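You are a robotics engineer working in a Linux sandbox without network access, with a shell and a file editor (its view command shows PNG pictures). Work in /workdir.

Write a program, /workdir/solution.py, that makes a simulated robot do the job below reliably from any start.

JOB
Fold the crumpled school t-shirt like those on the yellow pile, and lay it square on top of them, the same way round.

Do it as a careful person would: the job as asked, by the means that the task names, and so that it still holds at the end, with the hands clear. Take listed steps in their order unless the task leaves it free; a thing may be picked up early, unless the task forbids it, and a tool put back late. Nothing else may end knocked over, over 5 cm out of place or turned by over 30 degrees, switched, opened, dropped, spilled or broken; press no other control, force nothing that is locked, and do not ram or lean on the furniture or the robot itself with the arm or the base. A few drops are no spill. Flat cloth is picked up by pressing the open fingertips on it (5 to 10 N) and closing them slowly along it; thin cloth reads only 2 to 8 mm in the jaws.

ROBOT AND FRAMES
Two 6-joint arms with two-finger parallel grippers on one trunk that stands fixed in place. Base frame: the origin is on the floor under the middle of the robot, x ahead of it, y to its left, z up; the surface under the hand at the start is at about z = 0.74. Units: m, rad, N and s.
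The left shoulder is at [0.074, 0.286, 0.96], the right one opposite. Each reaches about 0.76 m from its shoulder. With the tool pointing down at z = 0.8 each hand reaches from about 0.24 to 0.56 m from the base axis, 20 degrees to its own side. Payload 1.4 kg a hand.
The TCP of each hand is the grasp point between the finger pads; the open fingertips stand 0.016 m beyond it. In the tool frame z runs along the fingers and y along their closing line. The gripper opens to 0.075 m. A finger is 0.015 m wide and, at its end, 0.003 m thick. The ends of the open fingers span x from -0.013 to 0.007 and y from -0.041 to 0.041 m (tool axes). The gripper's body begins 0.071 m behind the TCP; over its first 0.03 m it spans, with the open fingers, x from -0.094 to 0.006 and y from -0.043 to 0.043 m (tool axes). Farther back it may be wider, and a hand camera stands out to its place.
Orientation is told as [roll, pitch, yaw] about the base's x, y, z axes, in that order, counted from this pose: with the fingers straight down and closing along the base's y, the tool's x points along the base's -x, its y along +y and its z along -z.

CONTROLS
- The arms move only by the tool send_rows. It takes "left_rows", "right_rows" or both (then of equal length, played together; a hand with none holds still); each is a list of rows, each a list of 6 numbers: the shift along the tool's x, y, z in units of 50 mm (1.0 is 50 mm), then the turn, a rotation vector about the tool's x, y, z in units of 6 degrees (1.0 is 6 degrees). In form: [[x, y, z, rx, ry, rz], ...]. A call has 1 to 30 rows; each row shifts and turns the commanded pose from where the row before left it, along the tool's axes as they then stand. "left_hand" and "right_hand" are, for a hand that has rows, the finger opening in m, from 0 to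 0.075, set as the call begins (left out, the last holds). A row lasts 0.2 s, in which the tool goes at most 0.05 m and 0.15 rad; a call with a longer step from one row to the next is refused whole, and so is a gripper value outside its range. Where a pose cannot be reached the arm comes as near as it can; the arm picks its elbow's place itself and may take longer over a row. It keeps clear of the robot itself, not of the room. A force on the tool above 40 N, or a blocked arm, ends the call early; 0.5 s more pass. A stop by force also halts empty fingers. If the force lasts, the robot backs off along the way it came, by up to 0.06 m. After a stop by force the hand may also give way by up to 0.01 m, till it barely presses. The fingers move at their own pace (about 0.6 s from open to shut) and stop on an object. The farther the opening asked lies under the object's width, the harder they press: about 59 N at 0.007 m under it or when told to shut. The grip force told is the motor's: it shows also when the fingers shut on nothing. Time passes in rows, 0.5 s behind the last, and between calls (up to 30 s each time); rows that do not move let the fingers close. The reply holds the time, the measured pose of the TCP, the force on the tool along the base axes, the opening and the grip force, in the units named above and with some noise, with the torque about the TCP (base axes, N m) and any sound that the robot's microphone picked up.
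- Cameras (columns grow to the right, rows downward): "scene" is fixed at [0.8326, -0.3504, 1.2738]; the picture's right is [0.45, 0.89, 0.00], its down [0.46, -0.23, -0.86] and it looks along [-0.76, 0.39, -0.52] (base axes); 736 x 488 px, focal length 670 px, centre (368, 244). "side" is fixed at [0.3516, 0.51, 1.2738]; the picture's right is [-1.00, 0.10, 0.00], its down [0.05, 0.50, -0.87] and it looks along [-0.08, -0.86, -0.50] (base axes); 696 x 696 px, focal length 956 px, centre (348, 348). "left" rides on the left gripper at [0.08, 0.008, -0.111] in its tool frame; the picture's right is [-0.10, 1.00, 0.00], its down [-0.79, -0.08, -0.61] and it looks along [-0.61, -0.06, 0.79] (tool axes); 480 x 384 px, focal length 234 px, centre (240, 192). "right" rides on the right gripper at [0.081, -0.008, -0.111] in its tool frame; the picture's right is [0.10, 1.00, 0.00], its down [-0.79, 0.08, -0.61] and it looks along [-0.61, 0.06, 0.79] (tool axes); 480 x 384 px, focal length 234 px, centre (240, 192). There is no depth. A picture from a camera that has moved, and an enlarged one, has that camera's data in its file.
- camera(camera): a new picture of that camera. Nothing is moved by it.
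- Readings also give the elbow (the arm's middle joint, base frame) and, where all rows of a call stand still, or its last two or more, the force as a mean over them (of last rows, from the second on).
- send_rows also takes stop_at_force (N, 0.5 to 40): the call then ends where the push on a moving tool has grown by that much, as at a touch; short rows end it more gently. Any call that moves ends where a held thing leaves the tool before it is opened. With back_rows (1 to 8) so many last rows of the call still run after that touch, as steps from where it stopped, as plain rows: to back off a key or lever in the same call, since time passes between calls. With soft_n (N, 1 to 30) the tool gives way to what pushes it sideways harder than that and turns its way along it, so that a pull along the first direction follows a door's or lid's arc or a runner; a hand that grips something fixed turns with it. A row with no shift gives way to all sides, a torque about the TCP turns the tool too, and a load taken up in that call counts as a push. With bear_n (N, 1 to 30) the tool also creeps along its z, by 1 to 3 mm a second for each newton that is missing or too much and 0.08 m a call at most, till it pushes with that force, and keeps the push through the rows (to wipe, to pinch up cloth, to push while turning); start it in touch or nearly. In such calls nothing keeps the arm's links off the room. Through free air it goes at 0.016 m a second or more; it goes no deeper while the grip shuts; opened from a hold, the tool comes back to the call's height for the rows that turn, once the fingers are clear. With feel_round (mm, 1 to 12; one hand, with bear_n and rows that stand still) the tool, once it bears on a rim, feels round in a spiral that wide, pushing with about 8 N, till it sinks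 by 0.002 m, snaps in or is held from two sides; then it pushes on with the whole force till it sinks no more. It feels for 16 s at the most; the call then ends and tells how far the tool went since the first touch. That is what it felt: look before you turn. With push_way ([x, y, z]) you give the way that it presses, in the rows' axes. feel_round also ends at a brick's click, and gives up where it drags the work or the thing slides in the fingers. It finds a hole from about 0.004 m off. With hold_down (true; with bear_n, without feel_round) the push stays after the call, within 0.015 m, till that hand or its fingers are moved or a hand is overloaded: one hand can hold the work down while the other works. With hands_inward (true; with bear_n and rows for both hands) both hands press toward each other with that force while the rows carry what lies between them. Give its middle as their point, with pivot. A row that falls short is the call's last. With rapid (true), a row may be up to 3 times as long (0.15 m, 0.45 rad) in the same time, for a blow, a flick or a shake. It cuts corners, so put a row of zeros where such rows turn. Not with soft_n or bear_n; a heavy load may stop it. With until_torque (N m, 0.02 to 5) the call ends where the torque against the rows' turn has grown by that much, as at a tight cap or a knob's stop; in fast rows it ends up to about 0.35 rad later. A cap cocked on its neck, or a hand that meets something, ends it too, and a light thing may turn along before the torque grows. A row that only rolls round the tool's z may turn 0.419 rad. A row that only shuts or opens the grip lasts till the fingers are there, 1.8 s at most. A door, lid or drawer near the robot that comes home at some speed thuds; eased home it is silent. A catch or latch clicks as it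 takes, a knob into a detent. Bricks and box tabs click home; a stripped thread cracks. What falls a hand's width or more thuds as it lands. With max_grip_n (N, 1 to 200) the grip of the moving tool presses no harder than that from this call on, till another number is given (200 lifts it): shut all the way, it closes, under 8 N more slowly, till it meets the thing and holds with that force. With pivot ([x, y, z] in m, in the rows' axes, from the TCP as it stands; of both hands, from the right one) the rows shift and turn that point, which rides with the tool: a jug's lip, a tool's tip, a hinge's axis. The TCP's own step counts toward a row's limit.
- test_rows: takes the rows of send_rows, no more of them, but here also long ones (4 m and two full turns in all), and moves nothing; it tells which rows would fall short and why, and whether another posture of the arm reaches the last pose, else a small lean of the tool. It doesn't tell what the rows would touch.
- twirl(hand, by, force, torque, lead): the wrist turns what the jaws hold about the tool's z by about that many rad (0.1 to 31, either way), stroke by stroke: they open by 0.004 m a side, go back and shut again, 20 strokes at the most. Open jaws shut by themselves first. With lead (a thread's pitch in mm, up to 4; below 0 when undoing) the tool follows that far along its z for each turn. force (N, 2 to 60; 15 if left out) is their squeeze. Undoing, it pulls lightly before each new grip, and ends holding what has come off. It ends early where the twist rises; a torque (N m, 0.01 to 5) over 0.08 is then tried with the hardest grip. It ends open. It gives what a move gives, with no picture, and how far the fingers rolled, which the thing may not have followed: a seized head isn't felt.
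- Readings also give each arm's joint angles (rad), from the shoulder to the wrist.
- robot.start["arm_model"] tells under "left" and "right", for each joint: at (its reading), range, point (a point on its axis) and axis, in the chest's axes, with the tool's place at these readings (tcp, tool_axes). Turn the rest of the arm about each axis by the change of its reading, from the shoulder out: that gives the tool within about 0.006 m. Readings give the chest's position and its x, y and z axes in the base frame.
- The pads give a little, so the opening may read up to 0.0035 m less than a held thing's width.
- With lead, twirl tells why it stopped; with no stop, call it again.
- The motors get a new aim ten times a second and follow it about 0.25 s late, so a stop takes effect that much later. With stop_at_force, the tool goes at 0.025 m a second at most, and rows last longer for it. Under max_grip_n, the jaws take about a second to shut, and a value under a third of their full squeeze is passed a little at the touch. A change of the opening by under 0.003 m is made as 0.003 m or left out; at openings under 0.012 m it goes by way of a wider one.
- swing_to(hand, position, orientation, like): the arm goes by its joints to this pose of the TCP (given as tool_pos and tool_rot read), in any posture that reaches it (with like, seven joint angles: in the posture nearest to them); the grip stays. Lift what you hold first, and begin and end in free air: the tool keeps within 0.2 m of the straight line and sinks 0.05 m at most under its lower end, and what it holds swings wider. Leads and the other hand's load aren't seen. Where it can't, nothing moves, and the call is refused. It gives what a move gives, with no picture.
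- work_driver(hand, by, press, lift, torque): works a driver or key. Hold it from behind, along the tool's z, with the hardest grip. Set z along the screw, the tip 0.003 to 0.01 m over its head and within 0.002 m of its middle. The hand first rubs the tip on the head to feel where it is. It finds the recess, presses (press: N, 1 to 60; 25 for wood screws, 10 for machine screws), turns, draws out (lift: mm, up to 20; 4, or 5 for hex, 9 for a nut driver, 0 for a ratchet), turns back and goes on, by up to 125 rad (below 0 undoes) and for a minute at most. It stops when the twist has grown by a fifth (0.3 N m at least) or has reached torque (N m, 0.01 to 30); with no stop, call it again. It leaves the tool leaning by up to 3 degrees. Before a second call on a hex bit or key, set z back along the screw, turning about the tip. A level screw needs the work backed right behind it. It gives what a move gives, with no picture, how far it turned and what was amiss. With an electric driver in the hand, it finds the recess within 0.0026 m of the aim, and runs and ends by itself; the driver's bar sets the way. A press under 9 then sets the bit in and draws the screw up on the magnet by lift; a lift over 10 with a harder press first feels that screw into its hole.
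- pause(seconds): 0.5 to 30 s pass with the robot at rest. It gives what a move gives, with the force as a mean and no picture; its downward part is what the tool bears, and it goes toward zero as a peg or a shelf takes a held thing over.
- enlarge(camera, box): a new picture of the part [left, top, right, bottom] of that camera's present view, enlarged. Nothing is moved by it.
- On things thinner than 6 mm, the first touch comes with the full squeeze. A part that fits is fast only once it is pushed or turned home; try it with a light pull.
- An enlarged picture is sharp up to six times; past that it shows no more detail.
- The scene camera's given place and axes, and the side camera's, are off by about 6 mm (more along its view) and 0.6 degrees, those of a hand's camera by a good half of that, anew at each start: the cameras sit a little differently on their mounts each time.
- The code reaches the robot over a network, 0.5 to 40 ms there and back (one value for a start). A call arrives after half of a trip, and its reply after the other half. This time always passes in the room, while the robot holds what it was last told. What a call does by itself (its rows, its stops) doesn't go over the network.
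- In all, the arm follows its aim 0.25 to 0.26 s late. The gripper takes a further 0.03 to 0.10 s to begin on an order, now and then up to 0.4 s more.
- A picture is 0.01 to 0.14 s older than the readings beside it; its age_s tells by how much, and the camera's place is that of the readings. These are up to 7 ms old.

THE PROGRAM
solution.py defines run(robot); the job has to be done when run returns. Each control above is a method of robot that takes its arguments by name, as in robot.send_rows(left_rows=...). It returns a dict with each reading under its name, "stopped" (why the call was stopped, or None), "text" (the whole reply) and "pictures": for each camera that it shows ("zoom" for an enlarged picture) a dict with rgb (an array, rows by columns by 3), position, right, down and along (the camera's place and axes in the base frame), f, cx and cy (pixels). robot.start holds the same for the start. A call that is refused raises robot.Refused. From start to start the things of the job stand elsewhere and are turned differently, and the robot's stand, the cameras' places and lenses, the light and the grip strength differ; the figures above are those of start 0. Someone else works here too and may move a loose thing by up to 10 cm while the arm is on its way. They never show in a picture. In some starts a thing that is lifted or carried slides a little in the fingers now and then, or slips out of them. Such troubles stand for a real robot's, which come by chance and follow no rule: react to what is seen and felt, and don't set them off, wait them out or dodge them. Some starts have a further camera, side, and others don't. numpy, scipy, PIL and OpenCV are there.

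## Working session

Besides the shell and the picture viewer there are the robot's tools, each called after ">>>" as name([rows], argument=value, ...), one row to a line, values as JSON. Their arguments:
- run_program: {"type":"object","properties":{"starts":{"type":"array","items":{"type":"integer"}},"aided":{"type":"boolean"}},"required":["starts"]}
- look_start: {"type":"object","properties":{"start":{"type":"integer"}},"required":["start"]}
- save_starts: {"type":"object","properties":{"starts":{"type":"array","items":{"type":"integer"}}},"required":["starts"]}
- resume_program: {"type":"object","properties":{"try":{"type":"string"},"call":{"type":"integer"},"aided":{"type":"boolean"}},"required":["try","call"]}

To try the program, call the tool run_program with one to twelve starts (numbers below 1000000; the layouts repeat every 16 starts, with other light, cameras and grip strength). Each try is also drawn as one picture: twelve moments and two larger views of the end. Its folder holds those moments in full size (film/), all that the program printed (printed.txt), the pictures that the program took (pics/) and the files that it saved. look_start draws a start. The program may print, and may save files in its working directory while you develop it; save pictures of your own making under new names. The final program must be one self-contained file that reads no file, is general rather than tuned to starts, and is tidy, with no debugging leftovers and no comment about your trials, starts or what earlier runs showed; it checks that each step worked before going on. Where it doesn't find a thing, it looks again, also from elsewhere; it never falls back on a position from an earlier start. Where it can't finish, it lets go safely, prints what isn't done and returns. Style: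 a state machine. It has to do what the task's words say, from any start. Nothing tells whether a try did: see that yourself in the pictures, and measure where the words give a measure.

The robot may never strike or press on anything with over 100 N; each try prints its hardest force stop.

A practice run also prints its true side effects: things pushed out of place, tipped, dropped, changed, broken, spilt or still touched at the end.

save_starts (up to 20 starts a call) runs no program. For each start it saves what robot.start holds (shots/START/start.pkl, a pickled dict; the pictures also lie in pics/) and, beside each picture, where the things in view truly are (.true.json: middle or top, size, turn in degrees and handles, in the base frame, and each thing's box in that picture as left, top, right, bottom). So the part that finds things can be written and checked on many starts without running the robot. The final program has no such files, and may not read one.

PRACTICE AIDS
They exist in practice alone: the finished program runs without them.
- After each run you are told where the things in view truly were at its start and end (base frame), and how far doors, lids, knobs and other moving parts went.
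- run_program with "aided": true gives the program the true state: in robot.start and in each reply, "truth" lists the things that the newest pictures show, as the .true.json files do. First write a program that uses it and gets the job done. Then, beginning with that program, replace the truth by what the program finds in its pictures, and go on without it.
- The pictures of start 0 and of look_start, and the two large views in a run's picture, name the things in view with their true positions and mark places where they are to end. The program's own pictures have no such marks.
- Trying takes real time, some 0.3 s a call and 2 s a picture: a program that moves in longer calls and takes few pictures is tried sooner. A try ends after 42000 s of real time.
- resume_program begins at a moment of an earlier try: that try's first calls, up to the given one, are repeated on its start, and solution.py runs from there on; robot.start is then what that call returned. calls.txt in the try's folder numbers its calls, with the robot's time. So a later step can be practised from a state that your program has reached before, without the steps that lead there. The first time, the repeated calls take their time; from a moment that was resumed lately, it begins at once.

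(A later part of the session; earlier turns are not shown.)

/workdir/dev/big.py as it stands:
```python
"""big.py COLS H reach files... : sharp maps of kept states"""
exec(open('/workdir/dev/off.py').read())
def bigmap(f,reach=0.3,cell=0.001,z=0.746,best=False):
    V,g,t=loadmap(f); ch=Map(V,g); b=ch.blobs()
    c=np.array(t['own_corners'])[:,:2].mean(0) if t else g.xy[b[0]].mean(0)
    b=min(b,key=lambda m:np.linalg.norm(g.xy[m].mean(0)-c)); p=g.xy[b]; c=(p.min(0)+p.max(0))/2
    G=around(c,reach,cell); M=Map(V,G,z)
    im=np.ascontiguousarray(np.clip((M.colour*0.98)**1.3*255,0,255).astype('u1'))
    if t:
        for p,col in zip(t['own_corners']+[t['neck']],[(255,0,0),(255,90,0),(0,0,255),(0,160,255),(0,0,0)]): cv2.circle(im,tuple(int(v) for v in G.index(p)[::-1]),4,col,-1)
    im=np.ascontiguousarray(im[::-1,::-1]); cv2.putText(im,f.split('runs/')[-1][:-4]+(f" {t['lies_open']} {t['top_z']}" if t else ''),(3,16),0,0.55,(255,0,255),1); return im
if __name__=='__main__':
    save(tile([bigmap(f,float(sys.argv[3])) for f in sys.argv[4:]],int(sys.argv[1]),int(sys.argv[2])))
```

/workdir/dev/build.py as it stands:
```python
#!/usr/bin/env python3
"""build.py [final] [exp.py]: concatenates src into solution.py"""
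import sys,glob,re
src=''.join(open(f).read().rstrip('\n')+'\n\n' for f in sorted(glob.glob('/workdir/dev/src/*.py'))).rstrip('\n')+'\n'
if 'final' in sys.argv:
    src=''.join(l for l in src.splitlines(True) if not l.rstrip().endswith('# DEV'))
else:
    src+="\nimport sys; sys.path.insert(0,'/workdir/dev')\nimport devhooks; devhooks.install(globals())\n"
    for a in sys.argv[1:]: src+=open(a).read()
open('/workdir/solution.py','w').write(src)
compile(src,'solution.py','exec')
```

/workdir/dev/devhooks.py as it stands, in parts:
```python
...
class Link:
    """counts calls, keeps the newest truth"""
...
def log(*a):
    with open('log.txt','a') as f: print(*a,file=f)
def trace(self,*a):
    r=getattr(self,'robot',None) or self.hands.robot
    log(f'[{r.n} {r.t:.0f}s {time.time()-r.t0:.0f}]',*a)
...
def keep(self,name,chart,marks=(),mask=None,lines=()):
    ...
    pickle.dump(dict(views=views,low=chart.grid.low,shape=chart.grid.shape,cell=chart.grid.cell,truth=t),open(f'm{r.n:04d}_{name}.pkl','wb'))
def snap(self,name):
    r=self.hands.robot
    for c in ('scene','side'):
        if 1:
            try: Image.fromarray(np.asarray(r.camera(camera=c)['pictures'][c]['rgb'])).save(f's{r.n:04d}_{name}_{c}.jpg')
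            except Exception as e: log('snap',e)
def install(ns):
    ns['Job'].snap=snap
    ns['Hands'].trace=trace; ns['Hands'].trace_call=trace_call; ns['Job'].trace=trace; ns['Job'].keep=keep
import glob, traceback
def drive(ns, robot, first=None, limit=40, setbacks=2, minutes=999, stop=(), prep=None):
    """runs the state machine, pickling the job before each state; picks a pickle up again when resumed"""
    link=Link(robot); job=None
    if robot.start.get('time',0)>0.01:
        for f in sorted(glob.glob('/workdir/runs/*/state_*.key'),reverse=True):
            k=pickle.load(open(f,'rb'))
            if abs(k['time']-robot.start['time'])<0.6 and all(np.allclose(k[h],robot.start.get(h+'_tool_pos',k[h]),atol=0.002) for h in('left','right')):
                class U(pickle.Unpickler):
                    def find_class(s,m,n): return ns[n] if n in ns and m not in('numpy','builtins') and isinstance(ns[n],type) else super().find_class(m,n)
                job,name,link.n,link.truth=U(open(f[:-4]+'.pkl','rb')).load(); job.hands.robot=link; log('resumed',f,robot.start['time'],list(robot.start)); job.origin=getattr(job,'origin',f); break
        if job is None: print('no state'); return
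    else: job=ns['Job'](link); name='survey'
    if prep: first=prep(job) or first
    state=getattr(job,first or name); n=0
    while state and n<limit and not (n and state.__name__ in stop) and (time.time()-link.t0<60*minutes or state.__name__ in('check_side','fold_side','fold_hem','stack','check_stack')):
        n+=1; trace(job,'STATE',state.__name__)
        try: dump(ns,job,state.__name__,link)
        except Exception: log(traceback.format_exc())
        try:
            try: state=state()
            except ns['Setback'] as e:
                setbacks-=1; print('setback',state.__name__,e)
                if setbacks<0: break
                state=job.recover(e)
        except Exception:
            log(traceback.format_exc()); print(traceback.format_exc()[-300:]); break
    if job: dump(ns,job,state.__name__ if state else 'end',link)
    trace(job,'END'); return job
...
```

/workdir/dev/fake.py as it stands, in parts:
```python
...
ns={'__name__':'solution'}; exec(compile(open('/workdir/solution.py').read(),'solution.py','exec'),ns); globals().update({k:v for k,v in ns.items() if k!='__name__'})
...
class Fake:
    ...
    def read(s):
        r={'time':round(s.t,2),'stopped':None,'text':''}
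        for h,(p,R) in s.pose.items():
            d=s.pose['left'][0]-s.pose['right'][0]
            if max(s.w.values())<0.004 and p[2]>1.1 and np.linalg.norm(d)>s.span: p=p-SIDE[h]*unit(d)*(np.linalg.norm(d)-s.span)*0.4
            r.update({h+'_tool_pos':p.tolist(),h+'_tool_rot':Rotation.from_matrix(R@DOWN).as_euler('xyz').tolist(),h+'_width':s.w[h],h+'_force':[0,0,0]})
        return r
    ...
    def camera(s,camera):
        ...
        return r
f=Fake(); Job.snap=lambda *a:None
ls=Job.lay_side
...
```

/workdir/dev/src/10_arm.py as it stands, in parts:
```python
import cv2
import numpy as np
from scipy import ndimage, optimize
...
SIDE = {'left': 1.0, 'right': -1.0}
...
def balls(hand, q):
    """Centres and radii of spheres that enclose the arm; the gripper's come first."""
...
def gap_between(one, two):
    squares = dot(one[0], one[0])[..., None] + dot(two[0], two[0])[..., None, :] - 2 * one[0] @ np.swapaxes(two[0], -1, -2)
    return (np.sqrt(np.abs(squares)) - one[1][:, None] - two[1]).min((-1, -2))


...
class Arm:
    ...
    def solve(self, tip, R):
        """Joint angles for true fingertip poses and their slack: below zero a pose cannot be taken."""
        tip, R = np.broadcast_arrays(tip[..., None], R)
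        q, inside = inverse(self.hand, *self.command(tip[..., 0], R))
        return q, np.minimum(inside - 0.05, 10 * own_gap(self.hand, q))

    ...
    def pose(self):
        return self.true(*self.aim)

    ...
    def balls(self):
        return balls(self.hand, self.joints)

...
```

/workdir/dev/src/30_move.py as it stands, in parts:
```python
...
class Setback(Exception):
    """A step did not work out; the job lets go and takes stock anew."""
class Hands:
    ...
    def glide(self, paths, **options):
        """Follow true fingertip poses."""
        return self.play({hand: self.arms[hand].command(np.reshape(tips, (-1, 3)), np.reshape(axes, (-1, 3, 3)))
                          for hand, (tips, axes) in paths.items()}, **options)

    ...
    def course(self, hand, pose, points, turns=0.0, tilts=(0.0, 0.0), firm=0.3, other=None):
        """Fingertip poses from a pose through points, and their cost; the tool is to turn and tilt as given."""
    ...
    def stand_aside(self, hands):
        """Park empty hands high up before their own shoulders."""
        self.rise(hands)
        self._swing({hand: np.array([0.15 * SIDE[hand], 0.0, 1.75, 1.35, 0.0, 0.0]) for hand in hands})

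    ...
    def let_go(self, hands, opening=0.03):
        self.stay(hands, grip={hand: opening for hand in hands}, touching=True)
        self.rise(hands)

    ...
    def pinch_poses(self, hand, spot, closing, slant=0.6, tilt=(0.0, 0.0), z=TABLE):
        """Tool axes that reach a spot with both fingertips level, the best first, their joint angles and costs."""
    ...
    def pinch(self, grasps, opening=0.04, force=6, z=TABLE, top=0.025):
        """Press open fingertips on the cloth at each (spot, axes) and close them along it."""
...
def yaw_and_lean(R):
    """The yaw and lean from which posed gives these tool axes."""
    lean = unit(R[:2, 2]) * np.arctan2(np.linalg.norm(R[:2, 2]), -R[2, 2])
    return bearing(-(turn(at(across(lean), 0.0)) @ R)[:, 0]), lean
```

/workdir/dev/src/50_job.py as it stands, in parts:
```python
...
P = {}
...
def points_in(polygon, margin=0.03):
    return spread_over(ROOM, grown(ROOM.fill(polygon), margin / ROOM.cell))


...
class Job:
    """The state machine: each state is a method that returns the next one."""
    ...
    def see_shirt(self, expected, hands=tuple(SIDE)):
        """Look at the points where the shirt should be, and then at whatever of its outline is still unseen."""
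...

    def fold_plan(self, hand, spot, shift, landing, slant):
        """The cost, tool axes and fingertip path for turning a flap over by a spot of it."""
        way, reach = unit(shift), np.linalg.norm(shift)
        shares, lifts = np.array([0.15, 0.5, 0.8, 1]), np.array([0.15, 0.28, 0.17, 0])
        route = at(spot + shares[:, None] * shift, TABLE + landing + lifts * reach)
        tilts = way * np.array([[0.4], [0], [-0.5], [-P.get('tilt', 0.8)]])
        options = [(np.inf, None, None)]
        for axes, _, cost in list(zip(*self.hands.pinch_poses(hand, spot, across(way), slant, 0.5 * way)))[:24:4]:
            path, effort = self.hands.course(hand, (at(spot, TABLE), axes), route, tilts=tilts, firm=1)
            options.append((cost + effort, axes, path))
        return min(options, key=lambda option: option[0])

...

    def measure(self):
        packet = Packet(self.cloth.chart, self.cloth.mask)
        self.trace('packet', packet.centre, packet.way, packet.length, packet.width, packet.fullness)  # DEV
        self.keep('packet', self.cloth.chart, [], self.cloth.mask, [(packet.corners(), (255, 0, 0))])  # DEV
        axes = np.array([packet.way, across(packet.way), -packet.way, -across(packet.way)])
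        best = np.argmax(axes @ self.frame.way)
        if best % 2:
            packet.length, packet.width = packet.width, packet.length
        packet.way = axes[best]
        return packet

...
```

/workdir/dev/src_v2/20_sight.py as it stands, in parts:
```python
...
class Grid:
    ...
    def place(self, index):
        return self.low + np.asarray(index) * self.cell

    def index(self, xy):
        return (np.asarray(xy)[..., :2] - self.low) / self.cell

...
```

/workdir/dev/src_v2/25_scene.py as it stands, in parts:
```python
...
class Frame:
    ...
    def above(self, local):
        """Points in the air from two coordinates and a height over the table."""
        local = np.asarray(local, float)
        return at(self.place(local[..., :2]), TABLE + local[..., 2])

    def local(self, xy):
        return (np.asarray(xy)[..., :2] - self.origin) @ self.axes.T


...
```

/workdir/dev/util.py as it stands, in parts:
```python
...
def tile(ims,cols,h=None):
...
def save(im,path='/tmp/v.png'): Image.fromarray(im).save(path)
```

```bash
cd /workdir; for d in $(ls -d runs/* | tail -2); do echo $d; cut -c1-250 $d/log.txt | tail -n +2; done; python dev/big.py 2 700 0.3 $(for d in $(ls -d runs/* | tail -2); do ls $d/m*laid.pkl; done)
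```

```text
runs/013_start2
[70 95s 0] STATE take_hem
[70 95s 0] hem 0.04 1 away False span 0.27983005625390817
[70 95s 0] travel conflict [ 0.039  0.028  0.018  0.009  0.004 -0.    -0.001 -0.001  0.002  0.007  0.014  0.024  0.035  0.048  0.064  0.081]
   71 98.5s dt3.1 real7 l n11 tip[0.297 0.333 0.979] lag[-2. -1. -2.] F[3.6, 0.8, 1.8] w0.075 | r n11 tip[ 0.301 -0.338  0.981] lag[ 1. -2. -1.] F[-1.1, -0.4, -1.6] w0.0745 ['rapid'] 
   72 100.0s dt1.5 real3 l n5 tip[0.439 0.18  0.809] lag[ 1. -0. -1.] F[-4.0, 2.0, 0.1] w0.0399 ['rapid', 'left_hand'] 
   73 101.7s dt1.7 real3 r n5 tip[ 0.401 -0.093  0.81 ] lag[-2.  4. -0.] F[1.5, 1.0, -0.4] w0.0394 ['rapid', 'right_hand'] 
   74 102.8s dt1.1 real7 l n3 tip[0.438 0.179 0.746] lag[ 0. -1.  1.] F[0.2, 0.6, 1.1] w0.0399 | r n3 tip[ 0.404 -0.097  0.745] lag[0. 1. 0.] F[-3.6, -1.7, 1.1] w0.0394 [] 
   75 103.8s dt1.0 real15 l n2 tip[0.438 0.179 0.741] lag[ 0. -1. -4.] F[0.4, 0.6, 3.3] w0.0399 | r n2 tip[ 0.404 -0.097  0.742] lag[ 0.  1. -3.] F[-0.6, -0.7, 4.8] w0.0394 ['bear_n'] 
   76 105.5s dt1.7 real30 l n1 tip[0.437 0.179 0.741] lag[-1. -1.  5.] F[-2.0, 0.7, 3.6] w0.0022 | r n1 tip[ 0.403 -0.096  0.742] lag[-0.  2.  6.] F[-2.0, -0.6, 5.3] w0.0031 ['max_grip_n', 'left_hand', 'right_hand'] 
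[76 106s 65] STATE lay_flat
[76 106s 65] lay site [ 0.444 -0.004] [-1.  0.] 0.04
   77 110.3s dt4.8 real72 l n18 tip[0.642 0.133 1.184] lag[-2. -3.  4.] F[-3.9, 1.3, -4.2] w0.002 | r n18 tip[ 0.645 -0.141  1.183] lag[1. 3. 3.] F[-6.6, -2.1, -6.0] w0.0031 [] 
   80 114.3s dt4.0 real58 l n16 tip[0.248 0.137 0.781] lag[3. 2. 1.] F[-1.5, 1.2, 0.4] w0.002 | r n16 tip[ 0.25  -0.148  0.778] lag[ 5. -4. -2.] F[-1.2, -0.6, 0.0] w0.0031 [] 
   81 115.2s dt0.9 real10 l n1 tip[0.245 0.141 0.781] lag[-0.  5.  0.] F[0.8, -0.4, -0.5] w0.0299 | r n1 tip[ 0.247 -0.151  0.779] lag[ 0. -6. -0.] F[-0.6, -0.5, 1.0] w0.0299 ['left_hand', 'right_hand'] 
   82 116.3s dt1.1 real2 l n2 tip[0.247 0.142 0.85 ] lag[ 2.  5. -0.] F[0.0, -0.8, -3.1] w0.0299 | r n2 tip[ 0.245 -0.154  0.848] lag[-1. -8. -2.] F[1.2, 1.5, -1.4] w0.0299 [] 
[82 116s 212] travel conflict [ 0.023  0.01   0.    -0.005 -0.006 -0.003 -0.004 -0.002  0.004  0.005  0.007  0.012  0.019  0.028  0.036  0.042]
   83 118.8s dt2.5 real4 l n8 tip[0.3   0.334 0.978] lag[ 2. -0. -3.] F[0.5, 0.1, -2.6] w0.0299 | r n8 tip[ 0.3   -0.337  0.98 ] lag[ 0. -0. -2.] F[-1.4, 0.3, -1.6] w0.0299 ['rapid'] 
   84 122.0s dt3.2 real6 r n13 tip[0.362 0.06  1.141] lag[4. 1. 2.] F[-1.5, -2.0, -1.5] w0.0745 ['rapid', 'right_hand'] 
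   85 124.1s dt2.1 real3 l n8 tip[0.433 0.182 1.094] lag[-4.  1. -1.] F[4.1, -1.8, 3.2] w0.0748 ['rapid', 'left_hand'] 
[87 124s 228] STATE check_lay
[87 124s 228] lay [ 0.232 -0.006] [ 1.    -0.018] up False [ -0.  -2.  -1.   2.   6.   5.   5.   3.   2.  -7.  -6. -10.   1.  -2.  -2.  -3.   5.   3.   3.   2.  -4.  -4.  -6.]
[87 124s 228] laid truth [[0.218, -0.16, 0.742], [0.22, 0.153, 0.752], [0.525, 0.179, 0.741], [0.545, -0.198, 0.741]] [0.637, -0.014, 0.742] 0.91 0.776
[87 124s 228] END
runs/014_start9
[95 125s 0] STATE take_hem
[95 125s 0] hem 0.09 1 away True span 0.2757021327595362
   96 126.7s dt2.1 real4 l n6 tip[0.35  0.377 0.811] lag[-1.  3.  1.] F[1.5, 0.1, 0.0] w0.0395 | r n6 tip[0.365 0.101 0.813] lag[-1.  1.  3.] F[3.5, 6.8, 0.1] w0.0399 ['rapid', 'left_hand', 'right_hand'] 
   97 127.8s dt1.1 real5 l n3 tip[0.352 0.375 0.747] lag[ 1. -0.  2.] F[-1.4, 0.2, 2.0] w0.0395 | r n3 tip[0.367 0.1   0.746] lag[0. 1. 1.] F[3.1, 3.2, 0.8] w0.0399 [] 
   98 128.8s dt1.0 real12 l n2 tip[0.351 0.374 0.743] lag[ 0. -0. -2.] F[0.2, 1.0, 0.9] w0.0395 | r n2 tip[0.367 0.1   0.744] lag[ 0.  1. -1.] F[-3.7, -2.4, 5.6] w0.0399 ['bear_n'] 
   99 134.3s dt5.5 real97 l n1 tip[0.351 0.374 0.743] lag[ 0. -1.  6.] F[-0.6, -0.3, 0.6] w0.0034 | r n1 tip[0.367 0.1   0.745] lag[1. 1. 6.] F[-1.7, -2.9, 6.0] w0.0027 ['max_grip_n', 'left_hand', 'right_hand'] 
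[99 134s 118] STATE lay_flat
[99 134s 119] lay site [0.444 0.212] [ 0.94  -0.342] 0.06
   100 138.8s dt4.5 real79 l n17 tip[0.304 0.407 1.183] lag[ 1. -3.  4.] F[-1.5, 0.8, 0.9] w0.0034 | r n17 tip[0.211 0.151 1.181] lag[ 2. -0.  1.] F[1.9, 5.6, 4.1] w0.0023 [] 
   103 142.9s dt4.1 real140 l n17 tip[0.679 0.275 0.781] lag[0. 2. 1.] F[6.0, -1.8, -1.4] w0.0034 | r n17 tip[0.583 0.015 0.781] lag[-2.  0.  1.] F[7.4, 4.9, -1.6] w0.0023 [] 
   104 144.3s dt1.4 real44 l n1 tip[0.68  0.277 0.781] lag[0. 3. 1.] F[-2.7, -0.5, 0.6] w0.0304 | r n1 tip[0.583 0.017 0.783] lag[-1.  2.  3.] F[-4.0, -1.8, 1.3] w0.0304 ['left_hand', 'right_hand'] 
   105 145.3s dt1.0 real19 l n2 tip[0.68  0.278 0.849] lag[ 1.  4. -1.] F[0.7, 0.2, -1.4] w0.0304 | r n2 tip[0.581 0.013 0.847] lag[-2. -2. -3.] F[-1.6, -0.1, -2.3] w0.0304 [] 
   106 148.0s dt2.7 real7 l n9 tip[0.323 0.215 1.148] lag[ 1. -2.  2.] F[0.7, -0.7, 1.2] w0.0749 | r n9 tip[0.4   0.064 1.167] lag[ 0. -0.  0.] F[6.0, 3.5, 4.7] w0.0749 ['rapid', 'left_hand', 'right_hand'] 
[108 148s 416] STATE check_lay
[108 148s 416] lay [0.666 0.147] [-0.974  0.225] up False [  1.   4.   8.  11.   3.   3.   4.   5.   5.  -4. -14. -19.  16.   9.   3.  -4.  10.   5.   3.  -0.   3.  -8. -15.]
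[108 148s 416] laid truth [[0.676, 0.279, 0.756], [0.578, 0.022, 0.764], [0.299, 0.132, 0.769], [0.431, 0.415, 0.741]] [0.284, 0.282, 0.745] 0.8 0.77
[108 148s 416] END
```

View /tmp/v.png

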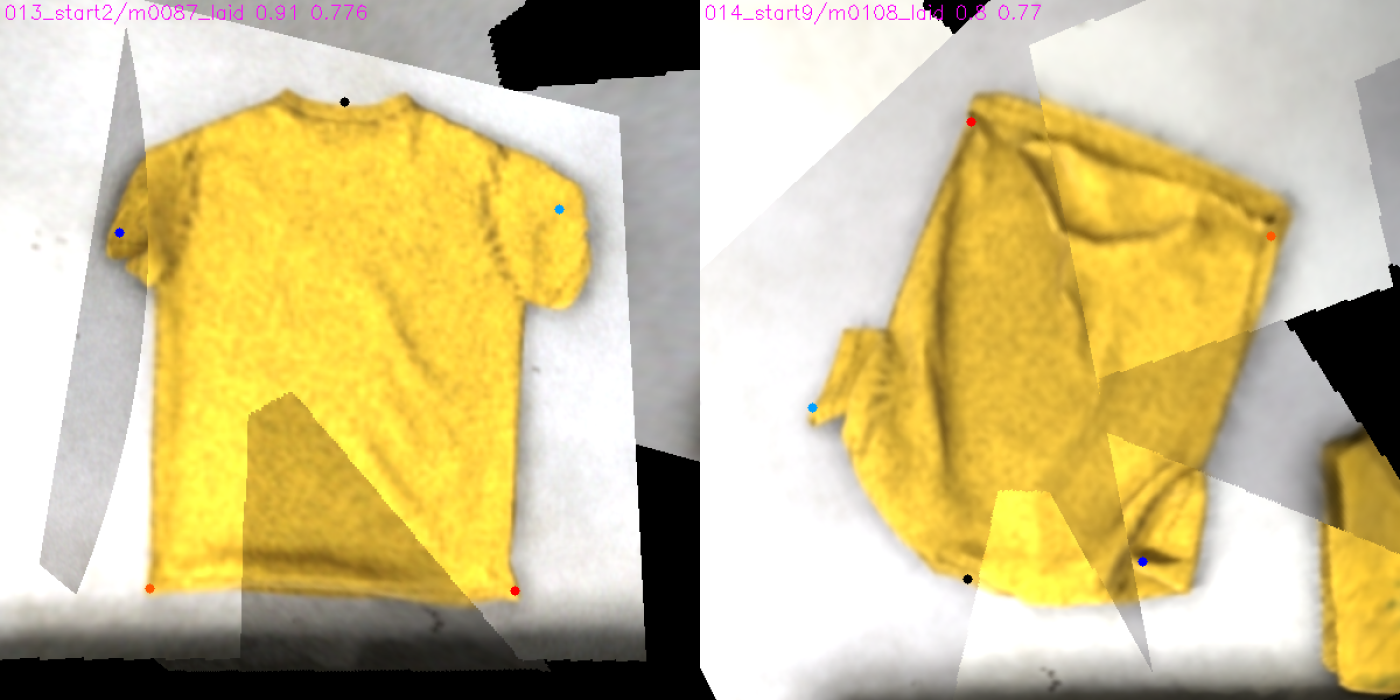

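```bash
cd /workdir
cat > dev/exp3.py <<'E'
def run(robot):
    fs=Job.fold_side
    def fold_side(job):
        P['order']=(0.3,0.04) if len(job.sides)==2 else (0.04,0.3)
        return fs(job)
    Job.fold_side=fold_side
    devhooks.drive(globals(),robot,limit=2,setbacks=0)
E
python dev/build.py dev/exp3.py; ls runs/013_start2/*.key; tail -3 runs/013_start2/calls.txt; rm runs/013_start2/state_0087_check_lay.key
```

```text
runs/013_start2/state_0076_lay_flat.key
runs/013_start2/state_0087_check_lay.key
runs/013_start2/state_0087_fold_side.key
85 124.1 s send_rows
86 124.1 s camera
87 124.2 s camera
```

>>> resume_program(try="013_start2", call=87, aided=true)

```text
start 2: the program ran to its end; ended at 187 s after 42 calls; force stops 0; side effects: none; picture: runs/015_start2/film.png
truly, at the start (base frame, m): yellow school t-shirt middle [0.399, -0.026, 0.77], its own corners (two of the hem, then the upper outer ends) [[0.363, -0.026, 0.741], [0.353, 0.032, 0.742], [0.347, -0.009, 0.763], [0.432, -0.014, 0.741]], the middle of its top edge [0.411, 0.046, 0.743], 21% lying open; folded school t-shirt middle [0.305, -0.415, 0.771], turned -89.0 degrees; folded school t-shirt middle [0.315, -0.411, 0.75], turned -91.0 degrees
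truly, at the end (base frame, m): yellow school t-shirt middle [0.436, -0.006, 0.751], its own corners (two of the hem, then the upper outer ends) [[0.235, -0.151, 0.743], [0.252, 0.063, 0.761], [0.51, 0.029, 0.753], [0.521, -0.011, 0.771]], the middle of its top edge [0.626, -0.031, 0.742], 49% lying open
```

```bash
cd /workdir; for d in $(ls -d runs/* | tail -1); do echo $d; cut -c1-200 $d/log.txt | tail -n +2 | sed 's/np.float64//g; s/array//g'; done; python dev/big.py 2 600 0.28 $(for d in $(ls -d runs/* | tail -1); do ls $d/m*.pkl; done)
```

```text
runs/015_start2
[87 124s 0] STATE fold_side
[87 124s 1] fold left [0.517 0.173] [-0.003 -0.17 ] 0.88 ((1.2905277577884071), ([-0.121, -0.419])) ((1.2905277577884071), ([0.226, 0.257]))
   88 127.7s dt3.5 real6 r n12 tip[ 0.299 -0.335  0.983] lag[-1.  2.  1.] F[3.6, 0.0, 1.4] w0.0745 ['rapid'] 
   89 130.7s dt3.0 real5 l n12 tip[0.516 0.172 0.812] lag[-1. -0.  3.] F[-6.3, -0.6, 0.6] w0.0398 ['rapid', 'left_hand'] 
   90 131.8s dt1.1 real7 l n3 tip[0.517 0.171 0.746] lag[ 0. -1.  1.] F[-3.8, -0.4, 1.6] w0.0398 [] 
   91 132.8s dt1.0 real11 l n2 tip[0.517 0.169 0.742] lag[ 0. -4. -2.] F[-1.8, 1.4, 3.8] w0.0398 ['bear_n'] 
   92 134.3s dt1.5 real24 l n1 tip[0.518 0.166 0.744] lag[ 0. -7.  7.] F[-5.7, 0.3, 3.5] w0.0043 ['max_grip_n', 'left_hand'] 
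   93 136.9s dt2.6 real38 l n9 tip[0.513 0.001 0.769] lag[-1. -2.  4.] F[-7.2, 4.9, 0.4] w0.0043 [] 
   94 137.8s dt0.9 real10 l n1 tip[0.514 0.    0.769] lag[ 1. -1.  0.] F[-3.5, 3.3, 0.0] w0.0303 ['left_hand'] 
   95 139.2s dt1.4 real15 l n4 tip[ 0.512 -0.002  0.849] lag[-1. -2. -1.] F[3.7, -3.2, -1.4] w0.0303 [] 
   96 141.4s dt2.2 real5 l n6 tip[0.417 0.071 1.128] lag[9. 6. 0.] F[0.9, -0.4, 0.1] w0.075 | r n6 tip[ 0.335 -0.115  1.106] lag[-4. -2.  2.] F[-0.1, -0.1, 1.1] w0.0745 ['rapid', 'right_hand', 'left_h
[98 141s 126] fold truth [[0.213, -0.152, 0.742], [0.252, 0.118, 0.754], [0.514, 0.015, 0.769], [0.545, -0.198, 0.741]] [0.637, -0.012, 0.742] 0.72 0.786
[98 141s 126] fold left [0.268 0.122] [-0.001 -0.059] 0.41 ((-1.589265508002237), ([-0.01 , -0.524])) ((-1.589265508002237), ([0.007, 0.4  ]))
   99 145.3s dt3.9 real8 l n11 tip[0.266 0.121 0.815] lag[-1. -0.  5.] F[2.6, -0.7, -1.5] w0.0415 ['rapid', 'left_hand'] 
   100 146.5s dt1.2 real6 l n3 tip[0.267 0.124 0.747] lag[-1.  3.  2.] F[0.4, -1.4, 1.6] w0.0415 [] 
   101 147.4s dt0.9 real12 l n2 tip[0.266 0.124 0.746] lag[-1.  2.  1.] F[-0.5, 0.3, 0.7] w0.0415 ['bear_n'] 
   102 149.2s dt1.8 real20 l n1 tip[0.267 0.123 0.745] lag[-1.  1.  6.] F[1.5, -0.8, 0.5] w0.0024 ['max_grip_n', 'left_hand'] 
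   103 151.2s dt2.0 real28 l n7 tip[0.264 0.064 0.771] lag[-3.  1.  6.] F[-2.4, 4.2, 1.3] w0.0024 [] 
   104 152.2s dt1.0 real15 l n1 tip[0.265 0.064 0.771] lag[ 1.  0. -0.] F[-0.1, 1.4, -0.5] w0.0304 ['left_hand'] 
   105 153.4s dt1.2 real11 l n3 tip[0.265 0.064 0.849] lag[ 1.  0. -1.] F[1.3, -3.4, -0.3] w0.0304 [] 
   106 155.1s dt1.7 real4 l n5 tip[0.405 0.068 1.058] lag[-2.  0. -3.] F[-0.2, -0.3, -1.0] w0.075 | r n5 tip[ 0.339 -0.114  1.105] lag[0. 0. 1.] F[-0.2, 0.8, 1.1] w0.0745 ['rapid', 'right_hand', 'left
[108 155s 232] fold truth [[0.213, -0.151, 0.742], [0.252, 0.061, 0.759], [0.513, 0.019, 0.767], [0.545, -0.198, 0.741]] [0.637, -0.012, 0.742] 0.7 0.783
[108 155s 232] STATE fold_side
[108 155s 233] fold right [ 0.273 -0.138] [0.001 0.066] 0.41 ((1.552327145587556), ([0.008, 0.436])) ((1.552327145587556), ([-0.007, -0.4  ]))
   109 158.6s dt3.5 real8 l n9 tip[0.301 0.336 0.981] lag[ 2.  2. -0.] F[1.6, 0.2, 1.9] w0.075 ['rapid'] 
   110 161.3s dt2.7 real6 r n11 tip[ 0.277 -0.134  0.809] lag[ 4.  3. -1.] F[1.1, 0.3, 1.2] w0.0405 ['rapid', 'right_hand'] 
   111 162.5s dt1.2 real7 r n3 tip[ 0.275 -0.136  0.748] lag[2. 1. 3.] F[-0.4, 0.4, 1.7] w0.0405 [] 
   112 163.4s dt0.9 real13 r n2 tip[ 0.275 -0.136  0.746] lag[2. 2. 1.] F[0.1, -2.3, 8.3] w0.0405 ['bear_n'] 
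   113 165.0s dt1.6 real24 r n1 tip[ 0.276 -0.133  0.746] lag[3. 4. 6.] F[-1.4, -2.0, 8.3] w0.0027 ['max_grip_n', 'right_hand'] 
   114 166.9s dt1.9 real32 r n7 tip[ 0.276 -0.072  0.77 ] lag[ 2. -0.  5.] F[-2.2, -3.7, 1.7] w0.0027 [] 
   115 168.1s dt1.2 real15 r n1 tip[ 0.277 -0.071  0.77 ] lag[ 1.  1. -0.] F[-0.7, -1.7, 0.3] w0.0298 ['right_hand'] 
   116 169.3s dt1.2 real4 r n3 tip[ 0.277 -0.071  0.848] lag[ 1.  1. -2.] F[2.6, 2.1, 0.9] w0.0298 [] 
   117 171.7s dt2.4 real5 l n8 tip[0.533 0.096 1.016] lag[-2.  1.  5.] F[-5.2, -0.3, -2.0] w0.075 | r n8 tip[0.355 0.06  1.147] lag[-3.  1.  7.] F[-0.5, -2.3, -2.5] w0.075 ['rapid', 'right_hand', 'lef
[119 172s 351] fold truth [[0.25, -0.145, 0.742], [0.252, 0.062, 0.76], [0.509, 0.017, 0.767], [0.507, -0.203, 0.741]] [0.627, -0.028, 0.742] 0.66 0.783
[119 172s 351] fold right [ 0.513 -0.206] [0.004 0.194] 0.93 ((-1.327466120203087), ([-0.084,  0.339])) ((-1.327466120203087), ([ 0.214, -0.26 ]))
   120 176.3s dt4.6 real8 r n17 tip[ 0.512 -0.206  0.809] lag[-1.  1. -1.] F[2.3, -1.0, 0.9] w0.0405 ['rapid', 'right_hand'] 
   121 177.5s dt1.2 real9 r n3 tip[ 0.512 -0.206  0.745] lag[-1.  0.  0.] F[2.1, -0.5, 2.0] w0.0405 [] 
   122 178.5s dt1.0 real14 r n2 tip[ 0.511 -0.203  0.743] lag[-2.  3. -2.] F[-0.9, -0.8, 5.0] w0.0405 ['bear_n'] 
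   123 180.2s dt1.7 real37 r n1 tip[ 0.51  -0.2    0.743] lag[-3.  6.  6.] F[0.1, 0.5, 3.3] w0.0041 ['max_grip_n', 'right_hand'] 
   124 182.6s dt2.4 real46 r n9 tip[ 0.517 -0.009  0.773] lag[-0.  3.  8.] F[-2.0, -3.3, 2.1] w0.0041 [] 
   125 183.5s dt0.9 real28 r n1 tip[ 0.516 -0.008  0.771] lag[-0.  1. -2.] F[-2.6, -2.1, 0.2] w0.0301 ['right_hand'] 
   126 184.9s dt1.4 real31 r n4 tip[ 0.515 -0.012  0.841] lag[-2. -2. -9.] F[-4.4, -2.0, -0.5] w0.0301 [] 
   127 186.8s dt1.9 real6 l n6 tip[0.407 0.066 1.126] lag[-1. -0. -1.] F[1.9, 0.4, 1.4] w0.075 | r n6 tip[ 0.341 -0.116  1.103] lag[ 2. -2. -1.] F[3.7, -0.5, 2.1] w0.075 ['rapid', 'right_hand', 'left_
[129 187s 533] fold truth [[0.235, -0.151, 0.743], [0.252, 0.063, 0.761], [0.51, 0.029, 0.753], [0.521, -0.011, 0.771]] [0.626, -0.031, 0.742] 0.49 0.791
[129 187s 533] END
```

View /tmp/v.png

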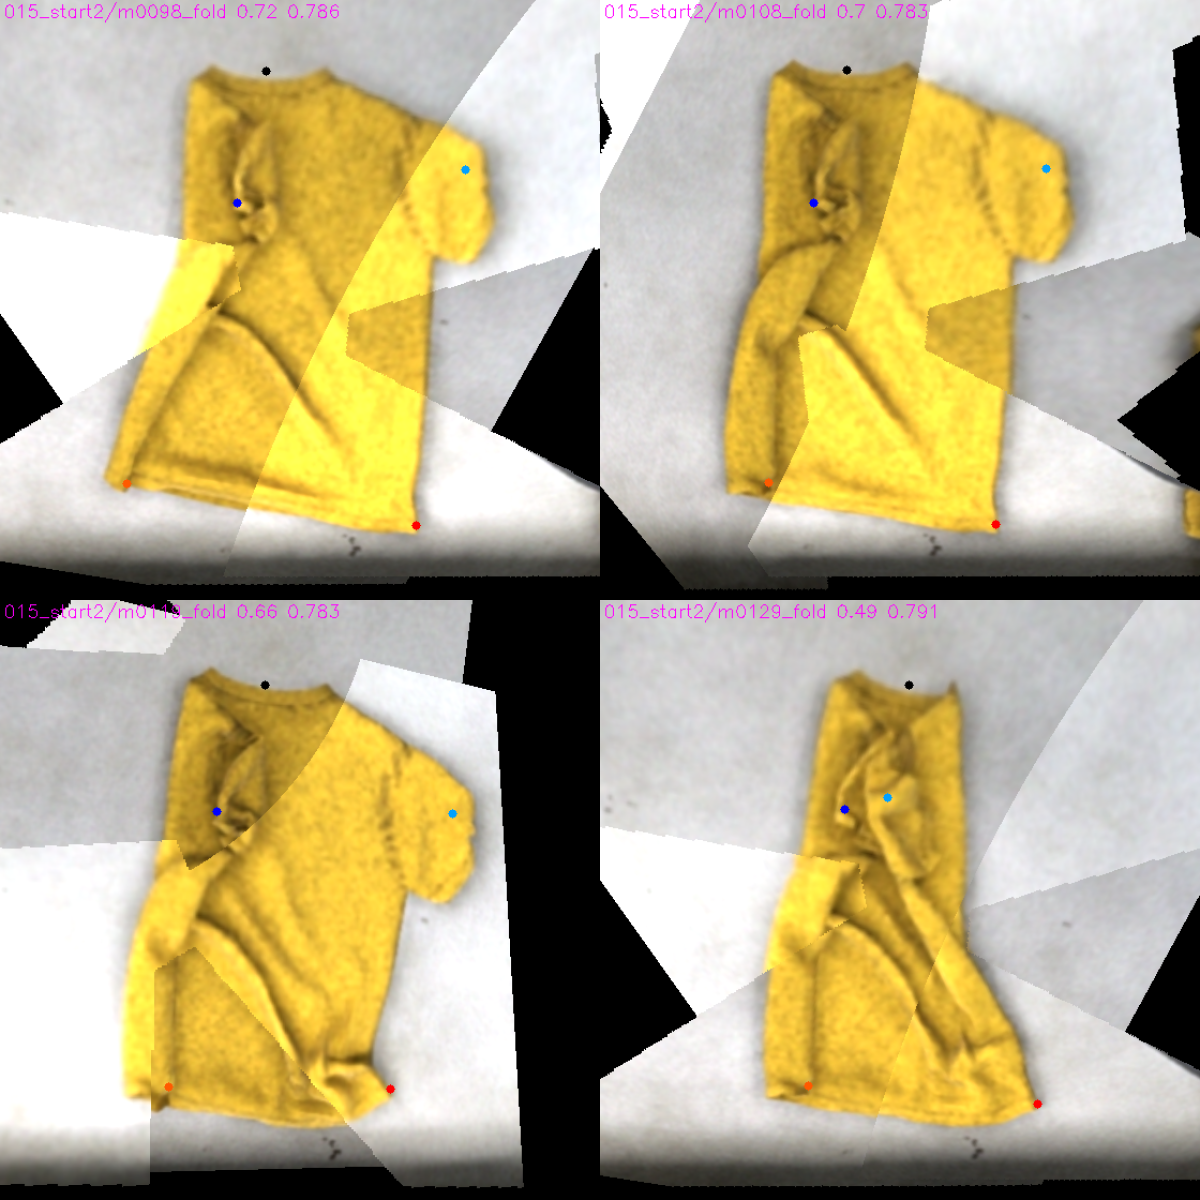

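```bash
cd /workdir
python - <<'E'
p='/workdir/dev/src/50_job.py'; s=open(p).read()
a=s.index('    def fold_plan('); b=s.index('    def measure(')
new='''    def fold_options(self, hand, route, tilts, closing, slant):
        """Ways for a hand to pinch at the start of a route and follow it: their cost, tool axes, path and bulk."""
        hands, options = self.hands, []
        for axes, _, cost in zip(*hands.pinch_poses(hand, route[0], closing, slant, tilts[0])):
            if len(options) < 4 and all(np.trace(axes.T @ option[1]) < 2.7 for option in options):
                path, effort = hands.course(hand, (route[0], axes), route[1:], tilts=tilts[1:], firm=1)
                joints = hands[hand].solve(np.r_[[route[0]], path[0]], np.r_[[axes], path[1]])[0]
                options.append((cost + effort, axes, path, balls(hand, joints)))
        return options

    def fold(self, routes, tilts, closing, opening=0.04, slant=0.8):
        """Pinch a flap at the starts of one or two routes and take it along them, tilting the tools with the cloth."""
        hands, plans = self.hands, [(np.inf, None)]
        for order in (('left', 'right'), ('right', 'left')):
            options = [self.fold_options(hand, route, tilts, closing, slant) for hand, route in zip(order, routes)]
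            for choice in itertools.product(*options):
                gap = gap_between(choice[0][3], choice[1][3]).min() if len(choice) > 1 else 1
                plans.append((sum(option[0] for option in choice) + 300 * max(0.015 - gap, 0), dict(zip(order, choice))))
        cost, plan = min(plans, key=lambda plan: plan[0])
        self.trace('fold', round(cost, 2), plan and [(h, o[2][0][-1], np.r_[yaw_and_lean(o[1])], np.r_[yaw_and_lean(o[2][1][-1])]) for h, o in plan.items()])  # DEV
        if cost > 20:
            raise Setback('a flap is out of reach')
        if len(plan) < 2:
            hands.stand_aside([hand for hand in SIDE if hand not in plan])
        order = [hand for hand in plan]
        hands.pinch({hand: (route[0][:2], plan[hand][1]) for hand, route in zip(order, routes)}, opening)
        hands.glide({hand: option[2] for hand, option in plan.items()}, step=0.03)
        self.snap('folded')  # DEV
        hands.let_go(order)

    def fold_side(self):
        """Fold in one side by its sleeve and its lower end."""
        frame, side, cloth = self.frame, self.sides.pop(0), self.cloth
        V = P['side'][side]
        line, out, routes = self.pile.width / 2 + 0.005, side * frame.axes[1], []
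        for along, most, loss in ((0.025, 0.2, V['loss'][0]), (0.31, V.get('most', 0.3), V['loss'][1])):
            edge = frame.local(cloth.outline) * [1, side]
            sideways = min(np.max(edge[np.abs(edge[:, 0] - along) < 0.012, 1]) - V['inset'], most)
            reach = sideways - line
            places = line + np.array([reach, 0.7 * reach, 0, -0.7 * (reach - loss), loss - reach])
            heights = np.array([0, 0.55, 0.7, 0.5, 0]) * reach + np.array([0, 0, 0.2, 0.5, 1]) * V['land']
            routes.append(frame.above(np.c_[np.full(5, along), side * places, heights]))
        self.fold(routes, out * np.array(V['tilts'])[:, None], frame.way if V['along'] else out, V.get('opening', 0.04))
        self.see_shirt(points_in(frame.place(box((0, 0.41), (-0.17, 0.17)))))
        self.keep('fold', self.cloth.chart, [], self.cloth.mask, [(frame.place(box((0, 0.41), (-line, line))), (0, 255, 0))])  # DEV
        return self.fold_side if self.sides else self.fold_hem

'''
s=s[:a]+new+s[b:]
open(p,'w').write(s)
p='/workdir/dev/src/10_arm.py'; s=open(p).read()
s=s.replace("import cv2\n","import itertools\n\nimport cv2\n",1)
open(p,'w').write(s)
p='/workdir/dev/devhooks.py'; s=open(p).read()
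a=s.index("def snap("); b=s.index("def install(")
s=s[:a]+'''def snap(self,name):
    """enlarged views of the fixed cameras round the low hands"""
    r=self.hands.robot; tips=np.array([a.tip for a in self.hands.arms.values() if a.holding] or [np.r_[self.cloth.centre,0.76]]); c3=tips.mean(0); c3[2]=(c3[2]+0.74)/2
    for c in ('scene','side'):
        try:
            p=r.camera(camera=c)['pictures'][c]; im=np.asarray(p['rgb']); d=c3-np.array(p['position']); z=d@p['along']
            u,v,h=p['cx']+p['f']*(d@p['right'])/z,p['cy']+p['f']*(d@p['down'])/z,p['f']*0.27/z
            box=[int(max(u-h,0)),int(max(v-h*0.75,0)),int(min(u+h,im.shape[1])),int(min(v+h*0.75,im.shape[0]))]
            Image.fromarray(im).crop(box).resize((640,480),Image.LANCZOS).save(f's{r.n:04d}_{name}_{c}.jpg')
        except Exception as e: log('snap',e)
'''+s[b:]
open(p,'w').write(s)
E
cat > dev/exp3.py <<'E'
P['side']={1:dict(along=True,inset=0.016,loss=(0.015,0.04),land=0.022,tilts=[-0.55,-0.4,0,0.55,0.75]),
          -1:dict(along=False,inset=0.02,most=0.18,loss=(0.015,0.04),land=0.018,tilts=[0,0,0.3,0.8,1.0])}
def run(robot):
    devhooks.drive(globals(),robot,'fold_side',limit=2,setbacks=0)
E
python dev/build.py dev/exp3.py; cat > dev/dry.py <<'E'
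"""dry.py STATE.pkl state,state : kinematic dry run of states"""
import sys,os; A=sys.argv[1:]; sys.argv=['x','0']
src=open('/workdir/dev/fake.py').read()
exec(src[:src.index('f=Fake()')])
import devhooks,pickle
class U(pickle.Unpickler):
    def find_class(s,m,n): return ns[n] if n in ns and m not in('numpy','builtins') and isinstance(ns[n],type) else super().find_class(m,n)
job=U(open('/workdir/'+A[0],'rb')).load()[0]; f=Fake(); f.span=1
for h in SIDE: f.pose[h]=job.hands[h].aim; job.hands[h].white=np.array([190,180,160.])
job.hands.robot=devhooks.Link(f); Job.snap=Job.keep=Job.see_pile=lambda *a,**k:None
Job.see_shirt=lambda j,*a,**k: j.cloth
if 'prep' in ns: ns['prep'](job)
for s in A[1].split(','): getattr(job,s)()
print(''.join(l[:330].rstrip()+'\n' for l in open('log.txt') if len(A)>2 or not l.startswith('  ')).replace('np.float64','').replace('array',''))
E
python dev/dry.py runs/013_start2/state_0087_fold_side.pkl fold_side,fold_side
```

```text
[0 0s 1] fold 2.43 [('right', ([0.258, 0.054, 0.762]), ([1.814, 0.   , 0.   ]), ([1.814, 0.007, 0.375])), ('left', ([0.543, 0.037, 0.762]), ([ 1.291, -0.024, -0.084]), ([1.291, 0.237, 0.25 ]))]
[0 0s 1] travel conflict [ 0.041  0.033  0.023  0.015  0.004 -0.003 -0.007 -0.014 -0.018 -0.017 -0.012 -0.009 -0.005 -0.004  0.001  0.001]
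[9 14s 2] fold 3.79 [('left', ([ 0.256, -0.074,  0.758]), ([ 0.243, -0.254, -0.063]), ([ 0.243, -0.131, -0.268])), ('right', ([ 0.541, -0.056,  0.758]), ([-0.018,  0.087, -0.002]), ([-0.018,  0.458, -0.263]))]
[9 14s 2] travel conflict [ 0.025  0.007 -0.013 -0.026 -0.037 -0.039 -0.064 -0.068 -0.071 -0.06  -0.043 -0.03  -0.014 -0.005  0.01   0.018]
```

```bash
cd /workdir; ls runs/015_start2/film runs/013_start2/*.jpg; python - <<'E'
import sys; sys.path.insert(0,'dev')
from util import *
import glob
ims=[np.array(Image.open(f).convert('RGB')) for f in sorted(glob.glob('runs/013_start2/s0*.jpg'))+sorted(glob.glob('runs/014_start9/s0*.jpg'))]
print([i.shape for i in ims]); save(tile(ims,4,480))
print(Image.open('runs/015_start2/film.png').size)
E
```

```text
runs/013_start2/s0078_hem_scene.jpg
runs/013_start2/s0079_hem_side.jpg

runs/015_start2/film:
00_95s.png
01_102s.png
02_110s.png
03_116s.png
04_124s.png
05_131s.png
06_145s.png
07_153s.png
08_162s.png
09_172s.png
10_183s.png
11_187s.png
[(488, 736, 3), (696, 696, 3), (488, 736, 3), (696, 696, 3)]
(1280, 1000)
```

View /tmp/v.png

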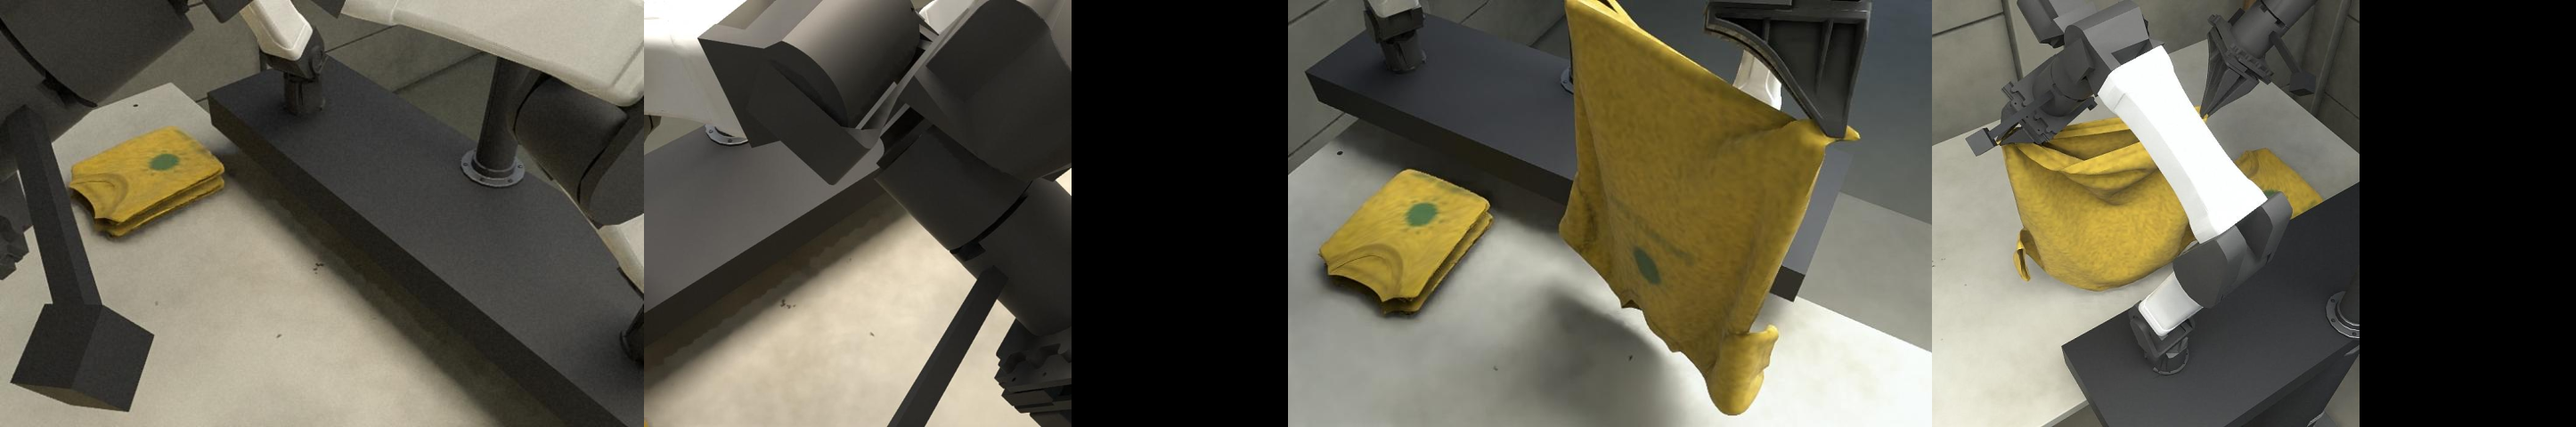

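View /workdir/runs/015_start2/film.png

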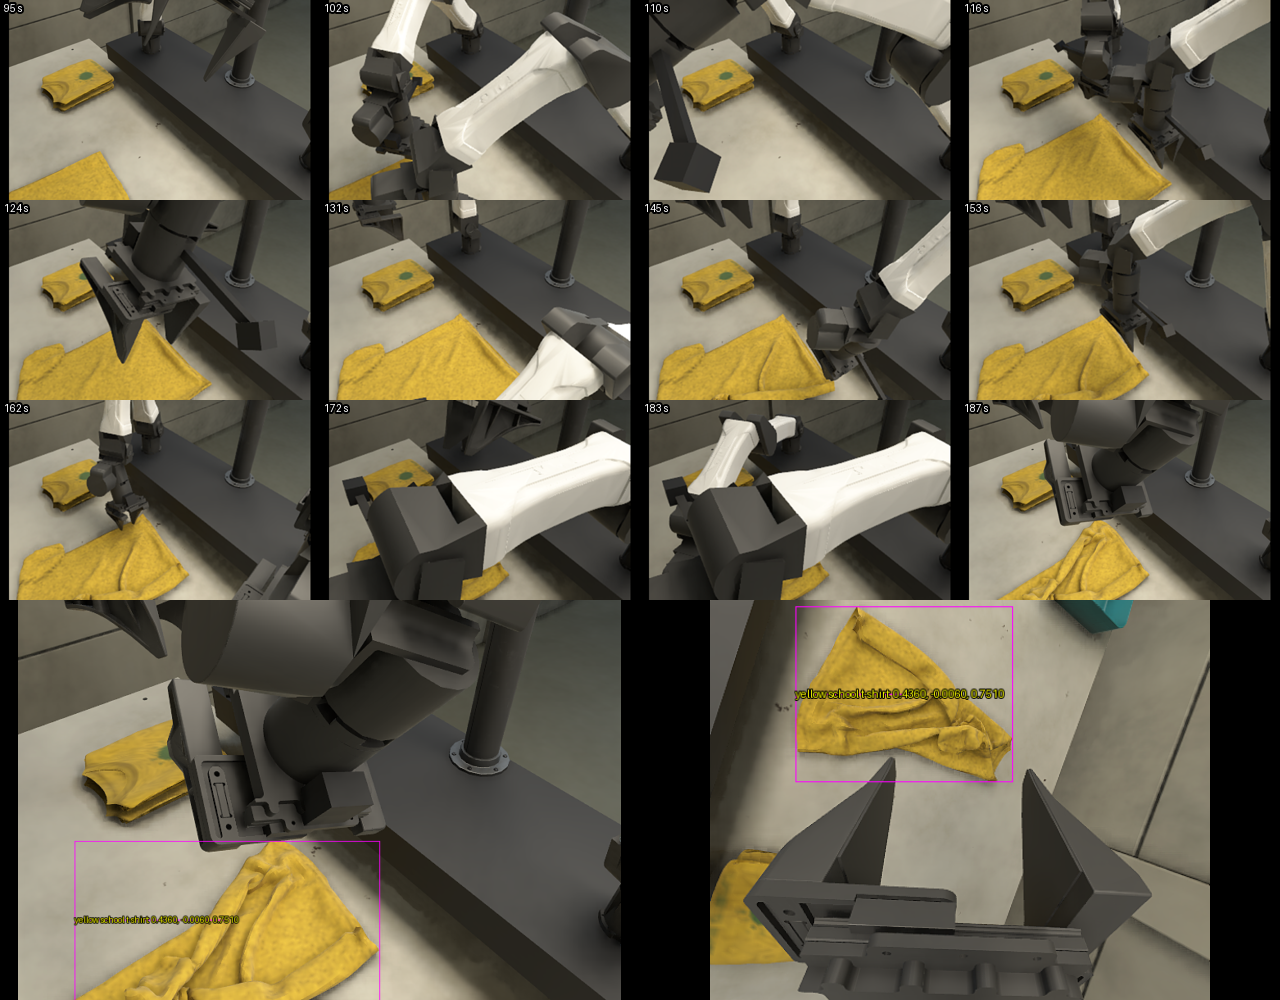

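>>> resume_program(try="013_start2", call=87, aided=true)

```text
start 2: the program ran to its end; ended at 133 s after 4 calls; force stops 0; side effects: none; picture: runs/016_start2/film.png
truly, at the start (base frame, m): yellow school t-shirt middle [0.399, -0.026, 0.77], its own corners (two of the hem, then the upper outer ends) [[0.363, -0.026, 0.741], [0.353, 0.032, 0.742], [0.347, -0.009, 0.763], [0.432, -0.014, 0.741]], the middle of its top edge [0.411, 0.046, 0.743], 21% lying open; folded school t-shirt middle [0.305, -0.415, 0.771], turned -89.0 degrees; folded school t-shirt middle [0.315, -0.411, 0.75], turned -91.0 degrees
truly, at the end (base frame, m): yellow school t-shirt middle [0.44, -0.009, 0.745], its own corners (two of the hem, then the upper outer ends) [[0.218, -0.16, 0.742], [0.22, 0.153, 0.752], [0.525, 0.179, 0.741], [0.545, -0.198, 0.741]], the middle of its top edge [0.637, -0.014, 0.742], 91% lying open; small wash basket middle [0.66, 0.51, 0.777], turned -84.0 degrees
setback fold_side a move fell short
```

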